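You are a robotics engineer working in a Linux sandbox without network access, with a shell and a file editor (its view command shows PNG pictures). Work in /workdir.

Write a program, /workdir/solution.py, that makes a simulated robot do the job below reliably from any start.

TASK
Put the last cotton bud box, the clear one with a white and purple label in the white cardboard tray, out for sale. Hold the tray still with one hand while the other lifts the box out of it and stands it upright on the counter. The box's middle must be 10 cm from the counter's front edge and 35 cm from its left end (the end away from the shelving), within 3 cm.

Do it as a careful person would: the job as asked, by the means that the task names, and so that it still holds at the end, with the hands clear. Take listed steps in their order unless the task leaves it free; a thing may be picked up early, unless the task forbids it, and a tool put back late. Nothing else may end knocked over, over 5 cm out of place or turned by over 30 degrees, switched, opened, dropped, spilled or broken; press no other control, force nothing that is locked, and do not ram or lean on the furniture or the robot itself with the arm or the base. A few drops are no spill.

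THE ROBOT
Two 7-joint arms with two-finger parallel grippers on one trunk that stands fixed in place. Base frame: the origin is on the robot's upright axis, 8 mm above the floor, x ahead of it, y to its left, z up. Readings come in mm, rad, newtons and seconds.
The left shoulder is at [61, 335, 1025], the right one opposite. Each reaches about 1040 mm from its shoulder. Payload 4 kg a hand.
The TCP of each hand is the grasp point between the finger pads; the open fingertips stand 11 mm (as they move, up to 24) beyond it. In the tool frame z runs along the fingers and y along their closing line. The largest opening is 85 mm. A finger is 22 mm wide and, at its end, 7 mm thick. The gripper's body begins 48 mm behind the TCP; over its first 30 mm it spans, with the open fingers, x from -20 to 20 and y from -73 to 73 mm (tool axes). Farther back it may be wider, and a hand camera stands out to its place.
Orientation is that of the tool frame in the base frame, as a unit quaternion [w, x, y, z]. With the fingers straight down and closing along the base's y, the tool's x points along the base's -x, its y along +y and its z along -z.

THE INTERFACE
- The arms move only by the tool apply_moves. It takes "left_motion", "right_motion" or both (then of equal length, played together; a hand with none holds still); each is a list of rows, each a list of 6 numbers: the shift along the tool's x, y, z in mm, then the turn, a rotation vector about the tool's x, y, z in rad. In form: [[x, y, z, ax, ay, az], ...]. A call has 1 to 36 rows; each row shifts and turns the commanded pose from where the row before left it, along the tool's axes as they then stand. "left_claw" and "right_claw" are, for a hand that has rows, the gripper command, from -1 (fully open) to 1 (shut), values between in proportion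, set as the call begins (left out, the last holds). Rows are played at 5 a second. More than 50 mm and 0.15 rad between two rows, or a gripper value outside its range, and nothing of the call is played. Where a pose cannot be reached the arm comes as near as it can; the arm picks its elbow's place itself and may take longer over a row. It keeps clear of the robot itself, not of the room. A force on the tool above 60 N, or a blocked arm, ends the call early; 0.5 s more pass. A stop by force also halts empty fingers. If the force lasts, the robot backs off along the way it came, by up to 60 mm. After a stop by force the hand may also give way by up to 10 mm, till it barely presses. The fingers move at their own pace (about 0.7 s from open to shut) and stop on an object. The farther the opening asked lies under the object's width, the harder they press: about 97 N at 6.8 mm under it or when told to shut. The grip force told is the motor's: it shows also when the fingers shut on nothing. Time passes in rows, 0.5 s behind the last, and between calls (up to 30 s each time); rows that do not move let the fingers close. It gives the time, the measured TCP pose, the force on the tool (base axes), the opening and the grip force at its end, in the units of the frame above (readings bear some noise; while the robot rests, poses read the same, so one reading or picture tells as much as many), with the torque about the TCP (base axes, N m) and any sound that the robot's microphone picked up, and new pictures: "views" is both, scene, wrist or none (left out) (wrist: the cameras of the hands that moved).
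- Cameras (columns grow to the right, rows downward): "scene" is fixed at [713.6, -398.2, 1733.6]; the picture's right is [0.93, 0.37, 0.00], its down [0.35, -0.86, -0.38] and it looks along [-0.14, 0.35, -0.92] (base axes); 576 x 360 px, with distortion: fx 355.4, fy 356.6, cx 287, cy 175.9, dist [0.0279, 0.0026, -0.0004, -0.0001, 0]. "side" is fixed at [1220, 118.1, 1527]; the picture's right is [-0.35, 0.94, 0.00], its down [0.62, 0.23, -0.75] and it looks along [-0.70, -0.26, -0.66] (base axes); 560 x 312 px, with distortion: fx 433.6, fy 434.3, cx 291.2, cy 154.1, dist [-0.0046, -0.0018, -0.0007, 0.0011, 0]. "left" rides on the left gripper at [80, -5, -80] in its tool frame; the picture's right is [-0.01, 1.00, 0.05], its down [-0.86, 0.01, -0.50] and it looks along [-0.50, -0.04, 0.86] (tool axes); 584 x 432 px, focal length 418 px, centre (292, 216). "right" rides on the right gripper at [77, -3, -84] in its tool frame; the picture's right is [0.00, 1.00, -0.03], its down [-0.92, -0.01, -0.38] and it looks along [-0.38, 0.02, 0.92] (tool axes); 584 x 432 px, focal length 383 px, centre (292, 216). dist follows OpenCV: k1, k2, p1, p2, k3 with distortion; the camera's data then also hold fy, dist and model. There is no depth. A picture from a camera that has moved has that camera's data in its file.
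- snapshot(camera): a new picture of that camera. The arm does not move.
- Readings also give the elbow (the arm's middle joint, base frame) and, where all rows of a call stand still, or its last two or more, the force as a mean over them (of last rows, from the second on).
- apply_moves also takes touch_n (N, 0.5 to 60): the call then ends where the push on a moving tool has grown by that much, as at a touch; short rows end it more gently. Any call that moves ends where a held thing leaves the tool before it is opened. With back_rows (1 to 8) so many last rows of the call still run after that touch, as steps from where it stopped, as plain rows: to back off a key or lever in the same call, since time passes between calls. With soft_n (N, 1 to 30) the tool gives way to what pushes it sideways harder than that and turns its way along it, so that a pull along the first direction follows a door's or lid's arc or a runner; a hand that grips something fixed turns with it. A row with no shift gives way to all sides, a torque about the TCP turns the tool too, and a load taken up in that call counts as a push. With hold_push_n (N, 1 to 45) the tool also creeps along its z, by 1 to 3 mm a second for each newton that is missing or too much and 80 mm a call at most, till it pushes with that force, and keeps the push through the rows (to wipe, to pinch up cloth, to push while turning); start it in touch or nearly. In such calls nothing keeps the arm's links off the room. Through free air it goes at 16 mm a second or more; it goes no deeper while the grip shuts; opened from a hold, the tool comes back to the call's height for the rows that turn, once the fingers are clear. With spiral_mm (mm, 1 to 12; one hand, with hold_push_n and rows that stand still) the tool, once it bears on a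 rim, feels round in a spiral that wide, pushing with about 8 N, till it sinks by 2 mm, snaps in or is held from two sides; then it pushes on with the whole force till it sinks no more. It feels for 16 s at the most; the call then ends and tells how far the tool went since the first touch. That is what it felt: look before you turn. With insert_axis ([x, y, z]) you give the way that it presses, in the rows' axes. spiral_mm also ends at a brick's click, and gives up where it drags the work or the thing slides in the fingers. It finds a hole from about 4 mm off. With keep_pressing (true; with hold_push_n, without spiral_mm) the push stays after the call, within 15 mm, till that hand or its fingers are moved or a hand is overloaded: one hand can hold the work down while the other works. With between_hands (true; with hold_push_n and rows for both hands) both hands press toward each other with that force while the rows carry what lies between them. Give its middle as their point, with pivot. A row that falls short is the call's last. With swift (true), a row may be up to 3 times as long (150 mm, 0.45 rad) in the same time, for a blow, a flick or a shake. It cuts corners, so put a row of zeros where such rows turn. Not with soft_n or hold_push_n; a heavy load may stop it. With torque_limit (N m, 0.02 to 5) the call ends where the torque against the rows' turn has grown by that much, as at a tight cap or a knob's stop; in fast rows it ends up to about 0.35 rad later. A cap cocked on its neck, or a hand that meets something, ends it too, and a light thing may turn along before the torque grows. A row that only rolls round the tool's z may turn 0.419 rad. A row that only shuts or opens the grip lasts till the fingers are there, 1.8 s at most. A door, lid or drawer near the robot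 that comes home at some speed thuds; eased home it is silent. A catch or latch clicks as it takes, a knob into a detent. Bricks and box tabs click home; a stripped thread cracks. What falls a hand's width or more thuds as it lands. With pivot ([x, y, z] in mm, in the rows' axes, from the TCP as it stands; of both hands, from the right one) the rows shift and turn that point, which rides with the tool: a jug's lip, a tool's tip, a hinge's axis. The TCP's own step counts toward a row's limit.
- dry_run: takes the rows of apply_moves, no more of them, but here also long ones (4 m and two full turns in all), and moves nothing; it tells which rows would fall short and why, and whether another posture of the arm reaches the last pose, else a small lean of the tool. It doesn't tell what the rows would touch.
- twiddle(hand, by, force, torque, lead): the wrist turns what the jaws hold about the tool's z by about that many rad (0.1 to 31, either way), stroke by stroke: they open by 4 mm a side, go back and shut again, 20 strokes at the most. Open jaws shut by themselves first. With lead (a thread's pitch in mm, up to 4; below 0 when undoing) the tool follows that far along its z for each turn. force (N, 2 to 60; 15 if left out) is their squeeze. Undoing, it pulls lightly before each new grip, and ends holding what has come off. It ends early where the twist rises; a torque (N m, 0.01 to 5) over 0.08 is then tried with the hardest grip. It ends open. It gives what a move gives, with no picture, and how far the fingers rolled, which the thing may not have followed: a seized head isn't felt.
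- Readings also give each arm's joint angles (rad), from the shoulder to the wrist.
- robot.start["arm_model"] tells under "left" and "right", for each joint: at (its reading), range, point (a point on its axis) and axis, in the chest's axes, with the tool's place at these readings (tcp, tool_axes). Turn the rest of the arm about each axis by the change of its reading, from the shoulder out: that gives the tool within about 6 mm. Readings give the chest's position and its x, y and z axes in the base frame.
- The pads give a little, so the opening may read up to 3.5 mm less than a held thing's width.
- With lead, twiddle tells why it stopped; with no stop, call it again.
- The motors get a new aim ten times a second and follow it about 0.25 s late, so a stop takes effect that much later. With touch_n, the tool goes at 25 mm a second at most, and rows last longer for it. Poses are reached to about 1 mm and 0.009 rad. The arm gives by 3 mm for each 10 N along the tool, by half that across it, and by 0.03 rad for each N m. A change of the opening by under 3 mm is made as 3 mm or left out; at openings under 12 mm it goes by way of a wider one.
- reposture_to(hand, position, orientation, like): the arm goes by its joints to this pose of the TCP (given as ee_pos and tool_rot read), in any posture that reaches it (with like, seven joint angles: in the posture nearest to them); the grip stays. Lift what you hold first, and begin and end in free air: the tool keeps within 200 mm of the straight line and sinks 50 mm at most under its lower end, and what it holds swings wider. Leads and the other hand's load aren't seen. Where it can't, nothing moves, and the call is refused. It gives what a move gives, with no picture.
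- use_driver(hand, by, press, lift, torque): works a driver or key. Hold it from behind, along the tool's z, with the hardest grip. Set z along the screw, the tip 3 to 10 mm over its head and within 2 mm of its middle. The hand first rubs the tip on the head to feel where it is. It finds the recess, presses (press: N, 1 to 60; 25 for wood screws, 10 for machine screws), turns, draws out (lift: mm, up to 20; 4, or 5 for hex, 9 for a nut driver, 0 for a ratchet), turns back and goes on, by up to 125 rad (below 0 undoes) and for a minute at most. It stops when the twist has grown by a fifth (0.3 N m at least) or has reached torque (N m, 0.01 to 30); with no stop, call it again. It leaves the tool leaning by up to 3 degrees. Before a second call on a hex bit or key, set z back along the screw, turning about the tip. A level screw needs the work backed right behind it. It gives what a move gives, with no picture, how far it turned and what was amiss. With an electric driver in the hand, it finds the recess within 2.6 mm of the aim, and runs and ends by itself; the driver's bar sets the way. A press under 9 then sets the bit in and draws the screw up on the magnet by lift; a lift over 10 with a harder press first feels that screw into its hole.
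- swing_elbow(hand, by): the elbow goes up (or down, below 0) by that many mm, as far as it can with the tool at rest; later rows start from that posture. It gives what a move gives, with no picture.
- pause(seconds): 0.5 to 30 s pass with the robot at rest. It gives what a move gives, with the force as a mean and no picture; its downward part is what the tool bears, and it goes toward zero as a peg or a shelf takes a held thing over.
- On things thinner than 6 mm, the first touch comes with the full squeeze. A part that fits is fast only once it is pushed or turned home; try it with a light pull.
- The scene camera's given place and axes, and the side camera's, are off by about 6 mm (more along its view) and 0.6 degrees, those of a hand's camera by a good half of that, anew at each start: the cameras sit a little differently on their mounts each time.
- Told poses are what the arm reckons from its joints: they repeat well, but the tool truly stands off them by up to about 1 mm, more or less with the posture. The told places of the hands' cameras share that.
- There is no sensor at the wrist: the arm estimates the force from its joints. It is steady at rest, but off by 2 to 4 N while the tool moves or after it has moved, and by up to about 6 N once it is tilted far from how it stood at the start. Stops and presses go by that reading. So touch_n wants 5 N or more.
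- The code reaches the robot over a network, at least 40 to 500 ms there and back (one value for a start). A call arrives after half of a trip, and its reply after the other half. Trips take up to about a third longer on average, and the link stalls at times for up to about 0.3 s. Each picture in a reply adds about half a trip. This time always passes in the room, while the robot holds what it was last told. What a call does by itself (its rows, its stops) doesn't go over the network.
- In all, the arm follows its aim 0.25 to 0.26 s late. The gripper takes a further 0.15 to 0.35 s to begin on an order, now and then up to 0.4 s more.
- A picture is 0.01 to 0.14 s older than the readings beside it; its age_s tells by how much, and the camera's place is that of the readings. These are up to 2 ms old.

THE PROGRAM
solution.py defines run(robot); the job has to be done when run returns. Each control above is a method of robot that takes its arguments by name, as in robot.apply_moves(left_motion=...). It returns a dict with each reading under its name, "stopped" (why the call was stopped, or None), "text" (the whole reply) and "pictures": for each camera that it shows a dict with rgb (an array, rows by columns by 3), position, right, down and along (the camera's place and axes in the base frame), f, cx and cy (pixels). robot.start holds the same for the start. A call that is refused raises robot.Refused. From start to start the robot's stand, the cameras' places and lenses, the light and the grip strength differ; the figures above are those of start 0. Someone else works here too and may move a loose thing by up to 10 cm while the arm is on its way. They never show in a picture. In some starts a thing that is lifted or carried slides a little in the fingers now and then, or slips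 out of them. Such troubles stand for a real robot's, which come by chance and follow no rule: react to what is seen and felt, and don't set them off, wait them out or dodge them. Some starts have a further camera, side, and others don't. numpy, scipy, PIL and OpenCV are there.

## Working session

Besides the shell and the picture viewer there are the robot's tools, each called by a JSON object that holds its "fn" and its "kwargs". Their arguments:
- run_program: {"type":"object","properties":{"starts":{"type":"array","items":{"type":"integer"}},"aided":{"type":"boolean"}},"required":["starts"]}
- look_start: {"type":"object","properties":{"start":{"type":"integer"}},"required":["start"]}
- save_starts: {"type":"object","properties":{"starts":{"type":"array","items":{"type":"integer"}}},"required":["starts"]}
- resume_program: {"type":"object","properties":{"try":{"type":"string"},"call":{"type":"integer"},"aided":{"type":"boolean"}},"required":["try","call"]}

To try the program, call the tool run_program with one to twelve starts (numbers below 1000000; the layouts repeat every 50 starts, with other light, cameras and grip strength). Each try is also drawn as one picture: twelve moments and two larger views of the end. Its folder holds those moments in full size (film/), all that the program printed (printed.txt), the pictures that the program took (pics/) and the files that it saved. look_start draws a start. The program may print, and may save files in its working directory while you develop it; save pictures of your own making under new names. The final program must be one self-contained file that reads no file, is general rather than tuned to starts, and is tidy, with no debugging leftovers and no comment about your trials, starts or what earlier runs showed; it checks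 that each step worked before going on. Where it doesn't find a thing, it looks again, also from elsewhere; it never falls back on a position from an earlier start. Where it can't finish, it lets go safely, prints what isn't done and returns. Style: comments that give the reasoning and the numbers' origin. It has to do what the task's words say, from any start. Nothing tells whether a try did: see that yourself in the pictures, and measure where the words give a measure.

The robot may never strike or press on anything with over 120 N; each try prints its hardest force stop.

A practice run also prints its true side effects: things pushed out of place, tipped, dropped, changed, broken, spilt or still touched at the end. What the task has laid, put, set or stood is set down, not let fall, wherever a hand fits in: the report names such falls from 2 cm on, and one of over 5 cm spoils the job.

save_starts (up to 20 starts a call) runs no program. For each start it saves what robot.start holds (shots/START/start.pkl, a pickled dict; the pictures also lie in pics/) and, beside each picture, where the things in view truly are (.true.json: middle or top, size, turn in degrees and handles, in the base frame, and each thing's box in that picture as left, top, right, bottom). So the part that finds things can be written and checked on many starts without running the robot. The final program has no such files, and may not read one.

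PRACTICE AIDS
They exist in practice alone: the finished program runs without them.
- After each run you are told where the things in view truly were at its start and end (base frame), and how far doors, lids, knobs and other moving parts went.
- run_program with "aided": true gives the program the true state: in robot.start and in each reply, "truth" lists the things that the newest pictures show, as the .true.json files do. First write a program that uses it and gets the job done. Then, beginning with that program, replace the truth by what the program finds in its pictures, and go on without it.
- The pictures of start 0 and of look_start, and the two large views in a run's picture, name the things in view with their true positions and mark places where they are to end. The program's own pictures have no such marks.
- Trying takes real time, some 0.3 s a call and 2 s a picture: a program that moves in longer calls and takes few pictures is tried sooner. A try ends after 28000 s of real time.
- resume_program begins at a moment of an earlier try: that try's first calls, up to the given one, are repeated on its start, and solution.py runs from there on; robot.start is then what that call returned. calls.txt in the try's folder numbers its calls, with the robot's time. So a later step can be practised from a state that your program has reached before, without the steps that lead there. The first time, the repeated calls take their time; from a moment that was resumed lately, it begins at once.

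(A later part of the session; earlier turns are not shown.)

View /workdir/dev/sheet.png

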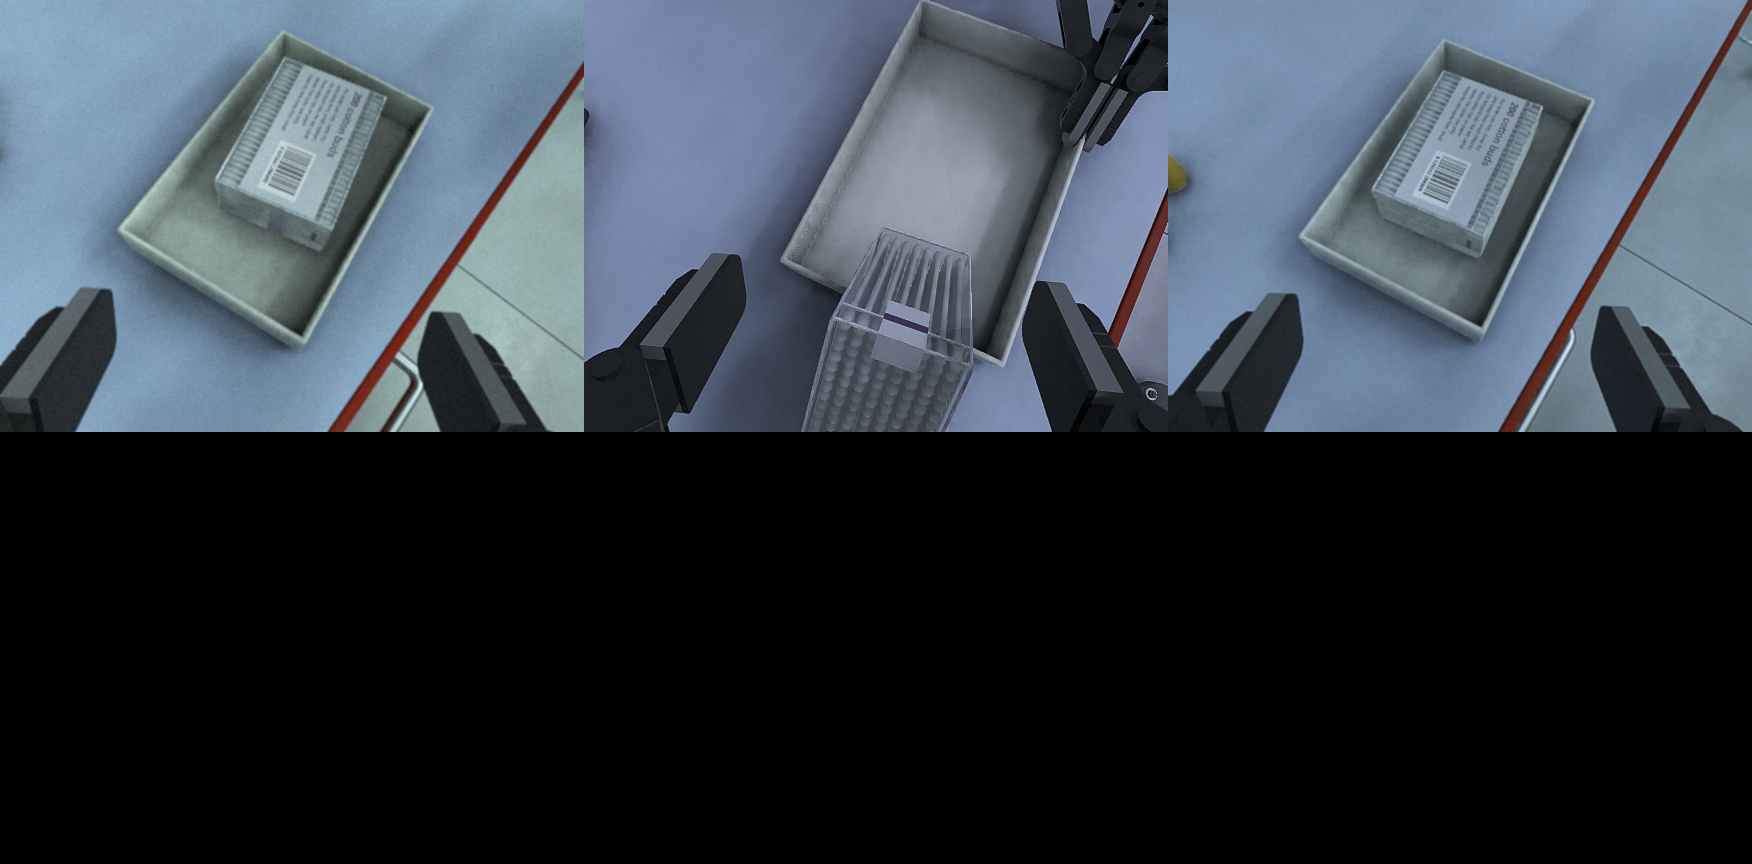

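```bash
cd /workdir && ls && ls dev && wc -l dev/p_*.py && cat dev/p_geom.py dev/p_see.py
```

```text
dev
pics
runs
shots
solution.py
start0
data.py
ed.py
ev1.py
ev10.py
ev2.py
ev3.py
ev4.py
ev5.py
ev6.py
ev7.py
ev8.py
ev9.py
lg.sh
lib.py
log.py
mk.sh
p_counter.py
p_geom.py
p_job.py
p_motion.py
p_plan.py
p_see.py
reach.py
rep.py
scenes0.png
scenes1.png
scenes2.png
sheet.png
sheet.py
summ.py
t_aided.py
t_log.py
x_drop.py
  133 dev/p_counter.py
  210 dev/p_geom.py
  452 dev/p_job.py
   99 dev/p_motion.py
  222 dev/p_plan.py
  256 dev/p_see.py
 1372 total
"""Hold the display tray with one hand while the other stands the cotton bud box on the counter.

Lengths are in mm and angles in rad, in the robot's base frame unless said otherwise.
"""
from collections import namedtuple
from itertools import product

import cv2
import numpy as np
from scipy.ndimage import distance_transform_edt, map_coordinates
from scipy.optimize import least_squares
from scipy.spatial.distance import cdist
from scipy.spatial.transform import Rotation

# The task's own measures.
FROM_FRONT, FROM_LEFT_END = 100.0, 350.0

# Rough length, width and height of the two articles. They serve to recognise them; the
# sizes that the hands go by are measured in the pictures.
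TRAY_SIZE = np.array([190.0, 128.0, 35.0])
BOX_SIZE = np.array([107.0, 43.0, 76.0])
CARD = 4.0  # thickness of the tray's floor and walls

# From the gripper's description.
FULL_OPENING = 85.0
PAD_HALF = 11.0   # half a finger's width
LINK_HALF = 20.0  # half the width of the links and the body behind the fingers

# Upper arm and forearm add up to 735 mm; the last 17 mm would need a straight elbow.
WRIST_REACH = 718.0

HANDS = ("left", "right")
OTHER = {"left": "right", "right": "left"}
SIDE = {"left": 1.0, "right": -1.0}
UP = np.array([0.0, 0.0, 1.0])
DEG = np.pi / 180


def _note(*a): pass


class Trouble(Exception):
    """A step did not work; the message says which."""


# ------------------------------------------------------------------------------ geometry

Pose = namedtuple("Pose", "pos rot")


def norm(v):
    return np.linalg.norm(v, axis=-1)


def wrap(angle, period=2 * np.pi):
    return (angle + period / 2) % period - period / 2


def level(heading):
    return np.array([np.cos(heading), np.sin(heading), 0.0])


def heading_of(v):
    return np.arctan2(v[1], v[0])


def turn(rotvec):
    return Rotation.from_rotvec(rotvec).as_matrix()


def turn_between(a, b):
    """Rotation vector from orientation a to orientation b, in a's axes."""
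    return Rotation.from_matrix(a.T @ b).as_rotvec()


def aim(heading, tilt):
    """Fingers down but tilted toward a heading, closing line level, camera on the upper side."""
    z = np.sin(tilt) * level(heading) - np.cos(tilt) * UP
    x = np.cos(tilt) * level(heading) + np.sin(tilt) * UP
    return np.column_stack([x, np.cross(z, x), z])


def shifted(pose, by):
    return Pose(pose.pos + by, pose.rot)


def swivelled(thing, centre, angle):
    """A pose or block turned about the vertical through a point."""
    change = turn(angle * UP)
    return thing._replace(pos=centre + change @ (thing.pos - centre), rot=change @ thing.rot)


def between(a, b, part):
    return Pose(a.pos + part * (b.pos - a.pos), a.rot @ turn(part * turn_between(a.rot, b.rot)))


class Block(namedtuple("Block", "pos rot size")):
    """A cuboid: its middle, its axes (length, width, height) as columns, and its size."""

    @property
    def heading(self):
        return heading_of(self.rot[:, 0])

    @property
    def lean(self):
        return np.arccos(np.clip(self.rot[2, 2], -1, 1))

    @property
    def top(self):
        return self.pos[2] + np.abs(self.rot[2]) @ self.size / 2

    @property
    def foot(self):
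        return 2 * self.pos[2] - self.top

    def at(self, parts):
        """Points given in parts of the half sizes: (1, 1, 1) is a top corner."""
        return self.pos + (np.asarray(parts) * self.size / 2) @ self.rot.T

    def distance(self, points):
        over = np.abs((points - self.pos) @ self.rot) - self.size / 2
        return norm(np.maximum(over, 0)) + np.minimum(over.max(-1), 0)

    def gap(self, balls):
        return (self.distance(balls[:, :3]) - balls[:, 3]).min()

    def carried(self, old, new):
        """Where the block gets to when a hand that holds it goes from one pose to another."""
        change = new.rot @ old.rot.T
        return Block(new.pos + change @ (self.pos - old.pos), change @ self.rot, self.size)


def standing(x, y, foot, heading, size):
    return Block(np.array([x, y, foot + size[2] / 2]), turn(heading * UP), np.array(size, float))


def tip_reach(opening):
    """How far the fingertips stand beyond the TCP: they swing on 57.5 mm links, which gives
    the stated 11 mm when open and 24 mm when shut."""
    return np.sqrt(57.5 ** 2 - (opening / 2 - 5.5) ** 2) - 33.0


def hand_balls(pose, opening):
    """Balls (x, y, z, radius) that cover the fingers, their links, the camera and the wrist."""
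    half, tip = opening / 2, tip_reach(opening)
    finger = [(x, half + 4, tip - back, 7) for x in (-5, 5) for back in (6, 19, 32)]
    finger += [(0, half + 13, tip - 47, 18), (0, half / 2 + 42, tip - 68, 15),
               (0, half / 4 + 48, tip - 90, 17)]
    balls = finger + [(x, -y, z, r) for x, y, z, r in finger]
    balls += [(84, y, -94, 22) for y in (-34, 0, 34)] + [(55, 0, -115, 22), (0, 0, -82, 36)]
    balls += [(0, 0, z, 46) for z in (-125, -170, -215, -260)] + [(0, 0, -310, 64)]
    balls = np.array(balls, float)
    balls[:, :3] = pose.pos + balls[:, :3] @ pose.rot.T
    return balls


def block_balls(block):
    """Small balls on a block's corners, edges and faces."""
    points = block.at(list(product((-0.9, -0.45, 0, 0.45, 0.9), (-0.75, 0.75), (-0.85, 0, 0.85))))
    return np.column_stack([points, np.full(len(points), 8.0)])


def gap(a, b):
    return (cdist(a[:, :3], b[:, :3]) - a[:, 3:] - b[:, 3]).min()


class Arm:
    """An arm as shoulder, elbow and wrist: enough to judge reach and clearance."""

    def __init__(self, hand, start):
        model = start["arm_model"][hand]
        shoulder, elbow, wrist = np.array(model["point"])[[1, 3, 5]]
        self.side = SIDE[hand]
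        self.shoulder = np.array(start["chest position"]) + shoulder @ np.array(start["chest axes"])
        self.upper, self.fore = norm(elbow - shoulder), norm(wrist - elbow)
        self.hand_length = norm(np.array(model["tcp"]) - wrist)

    def wrist(self, pose):
        return pose.pos - self.hand_length * pose.rot[:, 2]

    def bearing(self, point):
        return heading_of(point - self.shoulder)

    def stretch(self, pose):
        return norm(self.wrist(pose) - self.shoulder)

    def reaches(self, *poses, spare=0):
        """The wrist is in reach and not bent back by more than its joint's 117 degrees allow."""
        return all(400 < self.stretch(p) < WRIST_REACH + spare
                   and (self.wrist(p) - self.shoulder) @ p.rot[:, 2] > -0.42 * self.stretch(p)
                   for p in poses)

    def elbow(self, pose, swing):
        """The elbow's place when it is swung outward by an angle from its highest."""
        line = self.wrist(pose) - self.shoulder
        length = norm(line)
        line = line / length
        along = (length ** 2 + self.upper ** 2 - self.fore ** 2) / (2 * length)
        high = UP - line[2] * line
        out = self.side * np.array([-line[1], line[0], 0.0])
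        off = (np.cos(swing) * high + np.sin(swing) * out) / norm(high)
        return self.shoulder + along * line + np.sqrt(max(self.upper ** 2 - along ** 2, 0)) * off

    def balls(self, pose, opening, elbow=None):
        """The hand's balls and the arm's, whose links are about 100 mm thick."""
        elbow = self.elbow(pose, 30 * DEG) if elbow is None else elbow
        links = np.vstack([np.linspace(self.wrist(pose), elbow, 8)[1:],
                           np.linspace(elbow, self.shoulder, 8)[1:4]])
        return np.vstack([hand_balls(pose, opening), np.column_stack([links, np.full(10, 54.0)])])


# -------------------------------------------------------------------------------- seeing

def blurred(image, sigma):
    return cv2.GaussianBlur(image, (0, 0), max(sigma, 0.5))


class View:
    """A picture with its camera. What the robot's own parts hide reads as NaN."""

    def __init__(self, picture, hiding=(), offset=0.0):
        self.pos = np.array(picture["position"], float) + offset
        self.axes = np.array([picture[name] for name in ("right", "down", "along")], float)
        self.focal = picture["f"], picture.get("fy", picture["f"])
        self.centre = picture["cx"], picture["cy"]
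        self.radial = [float(k) for k in picture.get("dist", (0, 0))[:2]]
        # In logarithms, exposure and colour cast are constants that drop out of differences.
        red, green, blue = np.log(np.asarray(picture["rgb"], np.float32) + 8).transpose(2, 0, 1)
        grey, pale = (red + green + blue) / 3, (red + green) / 2 - blue
        self.layers = {"grey": grey, "light": np.exp(grey) / 600, "red": red - green,
                       "pale": 2 * pale,      # white card against the blue counter
                       "white": grey + pale}  # the same, and lit card against shaded card
        self.hidden = np.zeros(grey.shape, np.float32)
        for ball in hiding:
            self._hide(ball)
        self._maps = {}

    def _hide(self, ball):
        ray = ball[:3] - self.pos
        if ray @ self.axes[2] < 1.3 * ball[3]:
            return
        a = np.cross(ray, self.axes[1])
        b = np.cross(ray, a)
        angles = np.linspace(0, 2 * np.pi, 16)[:, None]
        rim = ball[:3] + (ball[3] + 2) * (np.cos(angles) * a / norm(a) + np.sin(angles) * b / norm(b))
        outline = np.clip(np.stack(self.project(rim), -1), -5000, 5000).astype(np.int32)
        cv2.fillConvexPoly(self.hidden, outline, np.nan)

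    def project(self, points):
        x, y, z = np.moveaxis((points - self.pos) @ self.axes.T, -1, 0).astype(np.float32)
        z = np.maximum(z, 0.1)
        x, y = x / z, y / z
        r2 = np.minimum(x * x + y * y, 1.5)
        bend = 1 + r2 * (self.radial[0] + r2 * self.radial[1])
        return self.centre[0] + self.focal[0] * bend * x, self.centre[1] + self.focal[1] * bend * y

    def map(self, layer, blur, near):
        """A layer, blurred over so many mm at the distance of the point `near`."""
        per_mm = 1.1 ** round(np.log(self.focal[0] / norm(near - self.pos)) / np.log(1.1))
        key = layer, blur, per_mm
        if key not in self._maps:
            if layer == "dots":
                # The buds' heads, 5 mm apart, vary in every direction; plain edges do not.
                fine = blurred(self.layers["grey"], 0.7 * per_mm)
                strength = cv2.cornerMinEigenVal(fine, 2 * max(int(2.5 * per_mm), 1) + 1)
                image = 0.15 * np.log(np.sqrt(np.abs(strength)) * per_mm + 0.01)
            else:
                image = self.layers[layer]
            self._maps[key] = blurred(image, blur * per_mm) + self.hidden
        return self._maps[key]

    def read(self, layer, blur, points):
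        """A layer's values where a (rows, columns, 3) array of points shows."""
        u, v = self.project(points)
        image = self.map(layer, blur, points[len(points) // 2].mean(0))
        return cv2.remap(image, u.astype(np.float32), v.astype(np.float32), cv2.INTER_LINEAR,
                         borderValue=np.nan)


# A thing is recognised by cues: places on it (in parts of its half sizes) where a layer
# falls along a direction, on a face with a given normal. `spread` is how far to both sides
# of the place the layer is read: wide cues draw a rough guess in, narrow ones pin it down.
Cue = namedtuple("Cue", "layer spread parts across normal")


def cue_line(layer, spread, start, end, across, count, normal=UP):
    parts = np.linspace(start, end, 2 * count + 1)[1::2]
    return Cue(layer, spread, parts, np.tile(across, (count, 1)), np.tile(normal, (count, 1)))


def joined(cues):
    return Cue(*cues[0][:2], *(np.vstack(field) for field in list(zip(*cues))[2:]))


def cue_frame(layer, spread, x, y, counts, outward=1, middle=0.0):
    """A rectangle on the top face, with half sizes x and y, at which a layer falls outward."""
    sides = []
    for s in (-1, 1):
        sides.append(cue_line(layer, spread, (middle - x, s * y, 1), (middle + x, s * y, 1),
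                              (0, s * outward, 0), counts[0]))
        sides.append(cue_line(layer, spread, (middle + s * x, -y, 1), (middle + s * x, y, 1),
                              (s * outward, 0, 0), counts[1]))
    return joined(sides)


def tray_cues(spread):
    """Pale against the counter; closer up, a bright rim 3.5 mm wide and the walls' feet."""
    if spread > 4:
        return [cue_frame("pale", spread, 1, 1, (8, 6))]
    x, y = 1 - 3.5 / (TRAY_SIZE[:2] / 2)
    feet = [cue_line("pale", spread, (-1, s, -1), (1, s, -1), (0, 0.7 * s, -0.7), 14, (0, s, 0))
            for s in (-1, 1)]
    return [joined([cue_frame("white", spread, 1, 1, (24, 18)),
                    cue_frame("white", spread, x, y, (16, 12), -1)]), joined(feet)]


def lid_cues(spread):
    """A field of dots; closer up, a bright seal on each end, and the lid's bright outline."""
    cues = [cue_frame("dots", max(spread, 4.0), 0.97, 0.95, (10, 4))]
    if spread < 4:
        cues.append(joined([cue_frame("grey", spread, 0.082, 0.335, (4, 6), middle=0.918 * s)
                            for s in (-1, 1)]))
    if spread < 1.5:
        x, y = 1 - 1.8 / (BOX_SIZE[:2] / 2)
        cues.append(joined([cue_frame("grey", spread, 1, 1, (18, 8)),
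                            cue_frame("grey", spread, x, y, (18, 8), -1)]))
    return cues


def agreement(views, cues, pos, rot, size):
    """For each of many placings of a thing, how well its cues show: up to 1, about 0 by chance."""
    total, seen = np.zeros(len(pos)), np.zeros(len(pos))
    to_base = rot.transpose(0, 2, 1)
    for cue in cues:
        places = pos[:, None] + (cue.parts * size[:, None] / 2) @ to_base
        across = cue.spread * cue.across @ to_base
        normal = cue.normal @ to_base
        for view in views:
            ray = view.pos - places
            # A face seen at less than about 20 degrees counts for less.
            weight = np.clip(3 * (ray * normal).sum(-1) / norm(ray), 0, 1)
            high, low = (view.read(cue.layer, 0.55 * cue.spread, places + s * across) for s in (-1, 1))
            # A step of a fifth is a full vote, so one strong edge can't outvote the rest.
            vote = np.tanh((high - low) / 0.2)
            weight[np.isnan(vote)] = 0
            total += (weight * np.nan_to_num(vote)).sum(1)
            seen += weight.sum(1)
    # The added count keeps a placing that is nearly out of sight from winning on a few cues.
    return total / (seen + 0.25 * len(views) * sum(len(cue.parts) for cue in cues))


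def varied(block, changes):
    """Placings from rows of nine changes in the block's own axes: shift, turn and growth.

    The middle of the top face stays put under turn and growth, since the cues lie there."""
    rot = block.rot @ turn(changes[:, 3:6])
    size = block.size + changes[:, 6:]
    pos = block.at(UP) + changes[:, :3] @ block.rot.T - rot[:, :, 2] * size[:, 2:] / 2
    return pos, rot, size


def settle(views, cues, block, shift, turning=(0, 0, 0), growth=(0, 0, 0), rounds=8, count=120):
    """The best placing near a block, by the cross-entropy method, and its agreement."""
    random = np.random.default_rng(0)
    scale = np.array([*shift, *turning, *growth], float)
    mean, shape = np.zeros(9), np.eye(9)
    best = mean
    for _ in range(rounds):
        tries = np.vstack([best, mean, random.multivariate_normal(mean, shape, count)])
        scores = agreement(views, cues, *varied(block, tries * scale))
        # A slight pull to the guess decides what the pictures leave open.
        order = np.argsort(0.001 * (tries[:, scale > 0] ** 2).sum(1) - scores)
        best, score, elite = tries[order[0]], scores[order[0]], tries[order[:count // 8]]
        shape = 0.25 * shape + 0.75 * (elite - mean).T @ (elite - mean) / len(elite)
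        mean = elite.mean(0)
    return Block(*(field[0] for field in varied(block, best[None] * scale))), score


def scan(views, cues, size, places, headings, keep):
    """The few best distinct placings of an upright thing among all places and headings."""
    sizes = np.tile(size, (len(places), 1))
    scores = np.array([agreement(views, cues, places, turn(h * UP)[None], sizes) for h in headings])
    found = []
    for _ in range(keep):
        h, p = np.unravel_index(scores.argmax(), scores.shape)
        found.append(Block(places[p], turn(headings[h] * UP), size))
        alike = np.abs(wrap(headings - headings[h], np.pi)) < 0.5
        scores[np.ix_(alike, norm(places - places[p]) < size[1] / 3)] = -1
    return found


def square(middle, reach, step):
    steps = np.arange(-reach, reach + 1, step)
    return middle + np.array([(x, y, 0.0) for x in steps for y in steps])


def follow(views, cues, block, loose=0.0):
    """An upright thing within some mm of a guess whose height may be off by `loose`."""
    block, _ = settle(views, cues(5), block, (4, 4, loose), (0, 0, 0.06), rounds=4)
    block, rough = settle(views, cues(2.5), block, (4, 4, loose), (0, 0, 0.04))
    block, fine = settle(views, cues(1.2), block, (1, 1, loose / 3), (0, 0, 0.012), rounds=6)
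    return block, (rough + fine) / 2


def surest(fits):
    return max(fits, key=lambda fit: fit[1])


def find(views, cues, guess, reach, loose=0.0):
    """An upright thing at any heading within `reach` of a guess, and its agreement."""
    step = guess.size[0] / 16
    found = scan(views, cues(step), guess.size, square(guess.pos, reach, step),
                 np.arange(0, 180, 10) * DEG, 3)
    return surest(follow(views, cues, block, loose) for block in (guess, *found))


def measure(views, cues, block, loose):
    """An upright thing's size as well. Its height can be `loose` only with views from two sides."""
    block, _ = settle(views, cues(2.5), block, (3, 3, loose), (0, 0, 0.02), 0.02 * block.size, 14, 200)
    return settle(views, cues(1.2), block, (1, 1, loose / 3), (0, 0, 0.01), 0.015 * block.size, 14, 200)[0]


def follow_held(first, gripped, view):
    """Where a held box is now, and the correlation (1 at best) on which that rests.

    The hand's view `first` shows it just after it was gripped, placed as `gripped`. Between
    the fingers it can only slide and pitch, and the lid's fine pattern tells by how much."""
    def pattern(view, points):
        return view.read("grey", 0.5, points) - view.read("grey", 2.0, points)

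    box = gripped.carried(Pose(first.pos, first.axes.T), Pose(view.pos, view.axes.T))
    parts = np.array(list(product(np.linspace(-1, 1, 64), np.linspace(-0.95, 0.95, 22), [0.95])))
    wanted = pattern(first, gripped.at(parts)[None])[0]
    parts, wanted = parts[np.isfinite(wanted)], wanted[np.isfinite(wanted)]
    fits = []
    for pitch in np.arange(-24, 25, 2) * DEG:
        pos, rot, _ = varied(box, np.array([(x, 0, z, 0, pitch, 0, 0, 0, 0)
                                            for x in range(-14, 15) for z in range(-28, 5, 2)]))
        seen = np.nan_to_num(pattern(view, pos[:, None] + (parts * box.size / 2) @ rot[0].T))
        scores = seen @ wanted / (norm(seen) * norm(wanted) + 1e-6)
        fits.append((Block(pos[scores.argmax()], rot[0], box.size), scores.max()))
    return surest(fits)


def camera_offset(pictures, pose, opening):
    """How far a hand's camera truly sits from its told place, in the tool's axes.

    The open fingers serve as a gauge. They show alike in all of that camera's pictures, so
    the brightest value of each pixel gives them dark on a light ground. `pose` is that of
    the last picture."""
    view = View({**pictures[-1], "rgb": np.max([p["rgb"] for p in pictures], axis=0)})
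    pads = Block(pose.pos + (tip_reach(opening) - 15) * pose.rot[:, 2], pose.rot,
                 np.array([2 * PAD_HALF, opening, 30.0]))
    seen = pads
    for spread, loose in ((2.5, 3.0), (1.0, 1.5), (0.5, 0.7)):
        edges = []
        for s in (-1, 1):
            edges += [cue_line("light", spread, (-1, s, -1), (-1, s, 0.8), (0, s, 0), 12, -UP),
                      cue_line("light", spread, (-0.8, s, 1), (0.8, s, 1), (0, s, 0), 12, -UP),
                      cue_line("light", spread, (1, 1.03 * s, 1), (1, 1.13 * s, 1), -UP, 8, -UP)]
        seen, score = settle([view], [joined(edges)], seen, (loose,) * 3)
    offset = (pads.pos - seen.pos) @ pose.rot
    _note("offset", offset, 100 * score)
    # The told place is good to some mm; much more than that would be a false match.
    return offset if score > 0.15 and norm(offset) < 15 else np.zeros(3)
```

```bash
cd /workdir && cat dev/p_job.py
```

```text
# ------------------------------------------------------------------------------- the job

def alike(a, b, within):
    """Two sightings of a thing agree: its ends are in the same places."""
    twist = abs(wrap(a.heading - b.heading, np.pi))
    return norm(a.pos - b.pos) + twist * a.size[0] / 2 < within


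class Job:
    def __init__(self, robot):
        self.robot = robot
        self.body = Body(robot)
        self.offsets = {hand: np.zeros(3) for hand in HANDS}
        self.cameras = {}
        for hand in HANDS:
            picture, pose = robot.start["pictures"][hand], self.body.pose(hand)
            # Things are centred a little above the picture's middle, away from the fingers.
            ray = np.array(picture["along"]) - 0.1 * np.array(picture["down"])
            self.cameras[hand] = (picture["position"] - pose.pos) @ pose.rot, ray @ pose.rot
        self.counter = self.clutter = self.tray = self.box = None
        self.holder = None   # the hand that has the tray's wall between its fingers
        self.gripped = None  # the lifting hand's view and the box's place when it was gripped

    @property
    def goal(self):
        return self.counter.at(FROM_FRONT, -FROM_LEFT_END)

    @property
    def things(self):
        return [thing for thing in (self.tray, self.box) if thing is not None]

    # Looking.

    def shoot(self, camera):
        picture = self.robot.snapshot(camera=camera)["pictures"][camera]
        pose = self.body.pose(camera) if camera in HANDS else None
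        return camera, picture, pose, np.vstack([self.body.balls(hand) for hand in HANDS])

    def develop(self, shot):
        camera, picture, pose, hiding = shot
        return View(picture, hiding, pose.rot @ self.offsets[camera] if pose else 0.0)

    def look(self, *cameras):
        return [self.develop(self.shoot(camera)) for camera in cameras]

    def look_pose(self, hand, target, distance, swerve=0.0, tilt=28):
        """A pose that aims a hand's camera at a point, as steeply as the reach allows."""
        arm, (eye, ray) = self.body.arms[hand], self.cameras[hand]
        for extra, tilt in product((0, 50, 100, 150, 200), range(tilt, 68, 4)):
            rot = aim(arm.bearing(target) + swerve, tilt * DEG)
            pose = Pose(target - rot @ (eye + (distance + extra) * ray), rot)
            if arm.stretch(pose) < WRIST_REACH:
                break
        return pose

    def rest_pose(self, hand):
        """In front of the shoulder, short of the counter and well above it."""
        return Pose(np.array([540, 330 * SIDE[hand], self.counter.height + 240]), aim(0, 28 * DEG))

    def unfold(self, hand):
        """Turn the camera to the far side, where it looks down on what a tilted hand reaches for."""
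        rest = self.rest_pose(hand)
        if not self.body.reposture(hand, rest):
            halfway = Pose(rest.pos, aim(-SIDE[hand] * 90 * DEG, 0))
            if not self.body.move({hand: [halfway, rest]}) and not self.body.reposture(hand, rest):
                raise Trouble(f"the {hand} arm does not get to its working posture")

    def survey_counter(self):
        """The front edge from the first pictures, then the left end from above it."""
        heights = np.arange(650, 960, 5.0)
        fixed = [name for name in self.robot.start["pictures"] if name not in HANDS]
        self.counter = (find_front_edge([View(p) for p in self.robot.start["pictures"].values()], heights)
                        or find_front_edge(self.look(*fixed, *HANDS), heights))
        if not self.counter:
            raise Trouble("the counter's front edge was not found")
        for hand in HANDS:
            self.unfold(hand)
        for left in (430, 580, 280, 500, 730, 130):
            self.body.travel("left", self.look_pose("left", self.counter.at(90, left), 340))
            shot = self.shoot("left")
            # The height is still rough, so the edge is fitted anew as this view shows it.
            view = self.develop(shot)
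            edge = find_front_edge([view], [self.counter.height])
            if edge and abs(edge.heading - self.counter.heading) < 5 * DEG and find_left_end(view, edge):
                return shot
        raise Trouble("the counter's left end was not found")

    def survey_tray(self):
        """Look down on the tray with the right hand; if it is not there, search along the edge."""
        fixed = [name for name in self.robot.start["pictures"] if name not in HANDS]
        for left in (None, None, -150, -350, 50, -550):
            place = (spot_tray(self.look(*fixed), self.counter) if left is None
                     else self.counter.at(130, left))
            if place is None:
                continue
            guess = standing(*place[:2], self.counter.height, 0, TRAY_SIZE)
            self.body.travel("right", self.look_pose("right", guess.pos, 310))
            shot = self.shoot("right")
            tray, score = find([self.develop(shot)], tray_cues, guess, 130, 12)
            _note("first tray", tray.pos, 100 * score)
            if score > 0.4:
                self.tray = tray
                return shot
        raise Trouble("the tray was not found")

    def look_from_both_sides(self, target):
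        """Both hands' pictures of a place, from far enough apart to give its height."""
        poses = {hand: self.look_pose(hand, target, 290, -SIDE[hand] * swerve, 48)
                 for hand, swerve in (("left", 0.3), ("right", 0.6))}
        for hand in sorted(HANDS, key=lambda hand: norm(self.body.pose(hand).pos - target)):
            self.body.travel(hand, poses[hand], self.things)
        return [self.shoot(hand) for hand in HANDS]

    def survey_things(self, earlier):
        """Measure the tray and the box in three views, of which the first is from above."""
        for _ in range(3):
            shots = [self.survey_tray(), *self.look_from_both_sides(self.tray.pos)]
            for hand in HANDS:
                own = [shot[1] for shot in (earlier, *shots) if shot[0] == hand]
                self.offsets[hand] = camera_offset([self.robot.start["pictures"][hand], *own],
                                                   self.body.pose(hand), self.body.opening(hand))
            views = [self.develop(shot) for shot in shots]
            tray = measure(views, tray_cues, self.tray, 6)
            guess = standing(*tray.pos[:2], tray.foot + CARD, tray.heading, BOX_SIZE)
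            box = measure(views, lid_cues, find(views, lid_cues, guess, 130, 4)[0], 6)
            # A thing that was moved between the pictures does not fit them all.
            fits = [(thing, *follow([view], cues, thing)) for view in views
                    for thing, cues in ((tray, tray_cues), (box, lid_cues))]
            _note("things", tray.pos, tray.size, box.pos, box.size, np.array([100 * f[2] for f in fits]))
            if all(score > 0.22 and alike(thing, fit, 12) for thing, fit, score in fits):
                height = box.top - tray.foot - CARD
                self.tray = tray
                self.box = standing(*box.pos[:2], tray.foot + CARD, box.heading, [*box.size[:2], height])
                return views
        raise Trouble("the tray and the box did not show alike in all pictures")

    def feel_height(self):
        """The counter's height, by touching it with the left fingertips where the box is to stand."""
        body, seen = self.body, self.counter.height
        rot = aim(body.arms["left"].bearing(self.goal), 35 * DEG)
        below = tip_reach(FULL_OPENING) * abs(rot[2, 2]) + PAD_HALF * abs(rot[2, 0])
        touching = Pose(self.goal + below * UP, rot)
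        if not body.travel("left", shifted(touching, 100 * UP), self.things):
            return seen
        body.move({"left": [shifted(touching, 22 * UP)]}, 20)
        body.move({"left": [shifted(touching, -14 * UP)]}, 2, touch_n=7)
        felt = body.pose("left").pos[2] - below
        touched = body.now["stopped"]
        body.move({"left": [shifted(touching, 130 * UP)]})
        _note("felt", felt, seen)
        # The cameras are good to about 5 mm; a stop much farther off was not the counter.
        return felt if touched and abs(felt - seen) < 12 else seen

    def find_corner(self, views, height):
        """The first view shows the left end; all of them show the front edge."""
        edge = find_front_edge(views, [height])
        counter = edge and find_left_end(views[0], edge)
        if not counter:
            raise Trouble("the counter's corner was not found")
        self.counter = counter

    def survey(self):
        """Measure the counter's corner, the tray and the box."""
        end_shot = self.survey_counter()
        views = self.survey_things(end_shot)
        above, views = views[0], [self.develop(end_shot), *views]
        self.find_corner(views, self.tray.foot)
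        self.find_corner(views, self.feel_height())
        # What the cameras saw too high they also saw too small, so both are measured once more.
        rise = (self.counter.height - self.tray.foot) * UP
        tray, box = (measure([above], cues, thing._replace(pos=thing.pos + rise), 0)
                     for thing, cues in ((self.tray, tray_cues), (self.box, lid_cues)))
        self.tray, self.box = (standing(*new.pos[:2], old.foot + rise[2], new.heading, [*new.size[:2], old.size[2]])
                               for new, old in ((tray, self.tray), (box, self.box)))
        _note("corner", self.counter.origin, "tray", self.tray.pos, self.tray.size, "box", self.box.pos, self.box.size)
        self.clutter = Clutter(self.counter)
        self.clutter.update(views + self.look("scene"), self.things)

    def sight_box(self, views, reach):
        """Update the place of the box if the views show it upright near where it was."""
        box, score = find(views, lid_cues, self.box, reach, 1.5)
        _note("sight box", box.pos, box.heading / DEG, 100 * score)
        if score > 0.3:
            self.box = box
        return score > 0.3

    def sight_tray(self, views, reach):
        tray, score = find(views, tray_cues, self.tray, reach)
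        _note("sight tray", tray.pos, tray.heading / DEG, 100 * score)
        if score > 0.2:
            self.tray = tray
        return score > 0.2

    def unmoved(self):
        """Look again with both hands: are the tray and the box still where they were?"""
        before, views = self.things, self.look(*HANDS)
        return (self.sight_tray(views, 130) and self.sight_box(views, 130)
                and all(alike(a, b, 10) for a, b in zip(before, self.things)))

    def find_again(self):
        """With both hands free, find the tray and the box anew."""
        views = [self.develop(shot) for shot in self.look_from_both_sides(self.tray.pos)]
        if not self.sight_tray(views, 150):
            raise Trouble("the tray was lost from sight")
        if norm(self.box.pos - self.tray.pos) > 90:
            views = [self.develop(shot) for shot in self.look_from_both_sides(self.box.pos)]
        if not self.sight_box(views, 170):
            raise Trouble("the box was lost from sight")
        self.clutter.update(views + self.look("scene"), self.things)

    # Holding the tray.

    def take_hold(self, plan):
        """Bring both hands over their places and pinch the tray's wall."""
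        body, holder = self.body, OTHER[plan.hand]
        if plan.hold is None:
            body.travel(holder, self.rest_pose(holder), self.things)
            return body.travel(plan.hand, shifted(plan.grasp.pose, HOVER * UP), self.things)
        # The goal lies to the left, so a right hand with the box has to pass over the left arm.
        crossing = holder == "left"
        if crossing:
            body.lower_elbow(holder)
        body.set_jaws(holder, STRADDLE)
        if not body.travel(holder, shifted(plan.hold, (HOVER + 15) * UP), self.things):
            return False
        if crossing:
            body.lower_elbow(holder)
        if not body.travel(plan.hand, shifted(plan.grasp.pose, HOVER * UP), self.things):
            return False
        planned = self.tray
        if not self.unmoved():
            return False
        self.holder = holder
        if not body.move({holder: [shifted(plan.hold, self.tray.pos - planned.pos)]}, 5, touch_n=8):
            return False
        if not self.unmoved():
            return False
        # Asked for 1.5 mm, empty jaws come to rest without force, and card stops them short.
        body.set_jaws(holder, 1.5)
        return 2 < body.opening(holder) < 8 and body.squeeze(holder) > 10

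    def let_go_of_tray(self):
        if self.holder:
            hand, self.holder = self.holder, None
            self.body.set_jaws(hand, STRADDLE)
            pose = self.body.pose(hand)
            # Up just off the wall and then back, since the other arm may be overhead.
            back = 30 * UP - 90 * level(heading_of(pose.rot[:, 2]))
            self.body.move({hand: [shifted(pose, 28 * UP), shifted(pose, back)]}, 14)

    def stand_back(self):
        """Let go of the tray and raise both hands clear of everything."""
        self.let_go_of_tray()
        body, clear = self.body, self.counter.height + 150
        for hand in sorted(HANDS, key=lambda hand: -body.arms[hand].wrist(body.pose(hand))[2]):
            pose = body.pose(hand)
            rise = clear - pose.pos[2]
            if rise > 0:
                inward = level(body.arms[hand].bearing(pose.pos))
                body.move({hand: [shifted(pose, rise * (UP - 0.3 * inward))]}, 25)
        waiting = [hand for hand in HANDS if not body.travel(hand, self.rest_pose(hand), self.things)]
        for hand in waiting:
            body.travel(hand, self.rest_pose(hand), self.things)
        for hand in HANDS:
            if body.opening(hand) < FULL_OPENING - 3:
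                body.set_jaws(hand, FULL_OPENING)

    # Moving the box.

    def has_box(self, hand):
        return self.body.squeeze(hand) > 8 and abs(self.body.opening(hand) - self.box.size[1]) < 4

    def release(self, hand):
        """Open the jaws and rise off the box."""
        self.body.set_jaws(hand, FULL_OPENING)
        pose = self.body.pose(hand)
        rise = max(self.counter.height + CARD + self.box.size[2] + HOVER - pose.pos[2], 0)
        inward = level(self.body.arms[hand].bearing(pose.pos))
        self.body.move({hand: [shifted(pose, rise * (UP - 0.1 * inward))]}, 17)

    def straddle(self, hand, pose):
        """Lower the open fingers round the box; any touch on the way ends it."""
        return self.body.move({hand: [shifted(pose, 35 * UP), pose]}, 5, touch_n=8)

    def swivel(self, hand, angle):
        start = self.body.pose(hand)
        self.body.move({hand: [swivelled(start, self.box.pos, part * angle) for part in (0.33, 0.67, 1)]}, 10)
        self.box = swivelled(self.box, self.box.pos, angle)

    def turn_box(self, hand, fork, angle):
        """Turn the box where it stands, between fingers that leave it 1 mm of play."""
        if self.straddle(hand, fork):
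            self.body.set_jaws(hand, self.box.size[1] + FORK_DEPTH * abs(fork.rot[2, 1]) + 1)
            self.swivel(hand, angle)
        self.release(hand)

    def grip(self, hand, grasp):
        """Go down round the box and close on it. Tells whether the pads lie flat on its sides."""
        body = self.body
        if not self.straddle(hand, grasp.pose):
            self.release(hand)
            return False
        # The box is thin plastic: 4 mm under its width gives about half the full squeeze,
        # and only a gripper that proves weak is shut all the way.
        body.set_jaws(hand, self.box.size[1] - 4)
        if body.squeeze(hand) < 22:
            body.set_jaws(hand, self.box.size[1] - 8)
        if self.has_box(hand) and body.opening(hand) < self.box.size[1] + 2.5:
            return True
        if grasp.skew and body.squeeze(hand) > 8:
            # The box is wedged askew: turn it where it stands, to be gripped squarely next.
            self.swivel(hand, grasp.skew + np.sign(grasp.skew) * 8 * DEG)
        self.release(hand)
        return False

    def box_in_hand(self, hand):
        """See how the box now sits in the fingers."""
        box, score = follow_held(*self.gripped, *self.look(hand))
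        _note("in hand", box.pos, box.lean / DEG, 100 * score)
        if score > 0.5:
            self.box = box

    def carry(self, hand, route, step, **options):
        """Move with the box. Tells whether the hand arrived and still has it."""
        start = self.body.pose(hand)
        arrived = self.body.move({hand: route}, step, **options)
        self.box = self.box.carried(start, self.body.pose(hand))
        return arrived and self.has_box(hand)

    def route_to_goal(self, hand, grasp):
        found = carry_route(self.body.arms[hand], grasp, self.box, self.goal, self.tray,
                            self.clutter, self.body.balls(OTHER[hand]))
        _note("route", found and found[0])
        return found and found[1]

    def set_down(self, hand):
        """Lower the box slowly until what is under it bears it. Tells whether it was felt to land."""
        for _ in range(3):
            # The aim is 8 mm low: 2 mm for the arm's give and the rest for the heights' error.
            drop = self.box.foot - self.counter.height + 8
            self.carry(hand, [shifted(self.body.pose(hand), -drop * UP)], 2, touch_n=6)
            if not self.has_box(hand):
                return False
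            if self.box.foot < self.counter.height + CARD + 2:
                return True
            self.box_in_hand(hand)
            if self.box.foot < self.counter.height + CARD + 2:
                return True
        return False

    def move_box(self, hand, grasp):
        """From over the box: grip, lift out, carry and set down. Tells whether all that went through."""
        body, planned = self.body, self.box
        route = self.route_to_goal(hand, grasp.pose)
        if not self.grip(hand, grasp):
            return False
        self.box = self.box._replace(rot=turn(grasp.skew * self.box.rot[:, 2]) @ self.box.rot)
        self.gripped = *self.look(hand), self.box
        foot = planned.carried(grasp.pose, route[0]).foot if route else self.tray.top + OVER_RIM
        going = self.carry(hand, [levelled(body.pose(hand), self.box, self.box.pos, foot)], 10)
        if going:
            self.box_in_hand(hand)
            if self.box.foot < foot - 4:
                going = self.carry(hand, [levelled(body.pose(hand), self.box, self.box.pos, foot)], 10)
                route = going and self.route_to_goal(hand, body.pose(hand))
        if going and not (route and self.carry(hand, route[1:], 20)) and self.has_box(hand):
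            # There is no way past the holding arm. The box is out, so that arm can leave.
            self.let_go_of_tray()
            body.travel(OTHER[hand], self.rest_pose(OTHER[hand]), self.things)
            route = self.has_box(hand) and self.route_to_goal(hand, body.pose(hand))
            going = route and self.carry(hand, route, 20)
        if going and self.has_box(hand):
            self.box_in_hand(hand)
            if self.box.lean > 2.5 * DEG or norm((self.box.pos - self.goal)[:2]) > 5:
                self.carry(hand, [levelled(body.pose(hand), self.box, self.goal, self.goal[2] + 10)], 10)
        landed = self.has_box(hand) and self.set_down(hand)
        self.release(hand)
        foot = self.counter.height + CARD * (self.tray.distance(self.box.pos * (1, 1, 0) + self.tray.pos * UP) < 0)
        self.box = standing(*self.box.pos[:2], foot, self.box.heading, self.box.size)
        return landed

    def next_grasp(self, hand):
        """The best grasp that is clear of the other arm, and like the hand's present pose."""
        arm, here, other = self.body.arms[hand], self.body.pose(hand), self.body.balls(OTHER[hand])

        def cost(grasp):
            room = min(gap(arm.balls(shifted(grasp.pose, z * UP), FULL_OPENING), other) for z in (0, HOVER))
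            return grasp.cost + crowding(room, 4, 20) + 40 * norm(turn_between(here.rot, grasp.pose.rot))

        best = min(box_grasps(arm, self.box), key=cost, default=None)
        return best if best and cost(best) < 110 else None

    def in_place(self):
        """The box is within half the allowed 30 mm of the goal."""
        return norm((self.box.pos - self.goal)[:2]) < 15

    def work(self, hand):
        """With the tray held, go on until the box has been set down in its place or a new plan is needed.

        A box that slipped is picked up and set down again, even if it fell near the goal."""
        landed = False
        for _ in range(6):
            if not self.sight_box(self.look(hand), 90):
                return False
            if landed and self.in_place():
                return True
            grasp = self.next_grasp(hand)
            if not grasp or (not self.holder and near_tray(self.box, self.tray)):
                return False
            above = shifted(grasp.pose, HOVER * UP)
            here = self.body.pose(hand)
            if norm(here.pos - above.pos) > 25 or norm(turn_between(here.rot, above.rot)) > 0.3:
                if not (self.body.travel(hand, above, self.things) and self.sight_box(self.look(hand), 90)):
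                    return False
                grasp = self.next_grasp(hand) or grasp
            _note("grasp", hand, grasp.cost, grasp.skew / DEG, np.arccos(-grasp.pose.rot[2, 2]) / DEG)
            landed = self.move_box(hand, grasp)
        return False

    def do(self):
        self.survey()
        failed = []
        for attempt in range(8):
            box = self.box
            may_turn = attempt < 4 and near_tray(box, self.tray) and box.lean < 3 * DEG
            plan = Planner(self.body.arms, self.tray, self.goal, self.clutter, failed).plan(box, may_turn)
            if not plan.hand:
                raise Trouble("the hands cannot reach the box and the tray together")
            _note("plan", plan.hand, plan.cost, plan.grasp.skew / DEG, plan.swivel / DEG)
            placed = False
            if not self.take_hold(plan):
                failed += [plan.hold] if plan.hold else []
            elif plan.swivel:
                self.turn_box(plan.hand, shifted(plan.grasp.pose, self.box.pos - box.pos), plan.swivel)
            else:
                placed = self.work(plan.hand)
            self.stand_back()
            if placed:
                depth, left = self.counter.place_of(self.box.pos)
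                print(f"The box stands {depth:.0f} mm from the front edge and {-left:.0f} mm from the left end.")
                return
            self.find_again()
        raise Trouble("the box could not be brought to its place")


def run(robot):
    job = Job(robot)
    try:
        job.do()
    except (Trouble, robot.Refused) as why:
        print(f"Not done: the box does not stand in its place, because {why}.")
```

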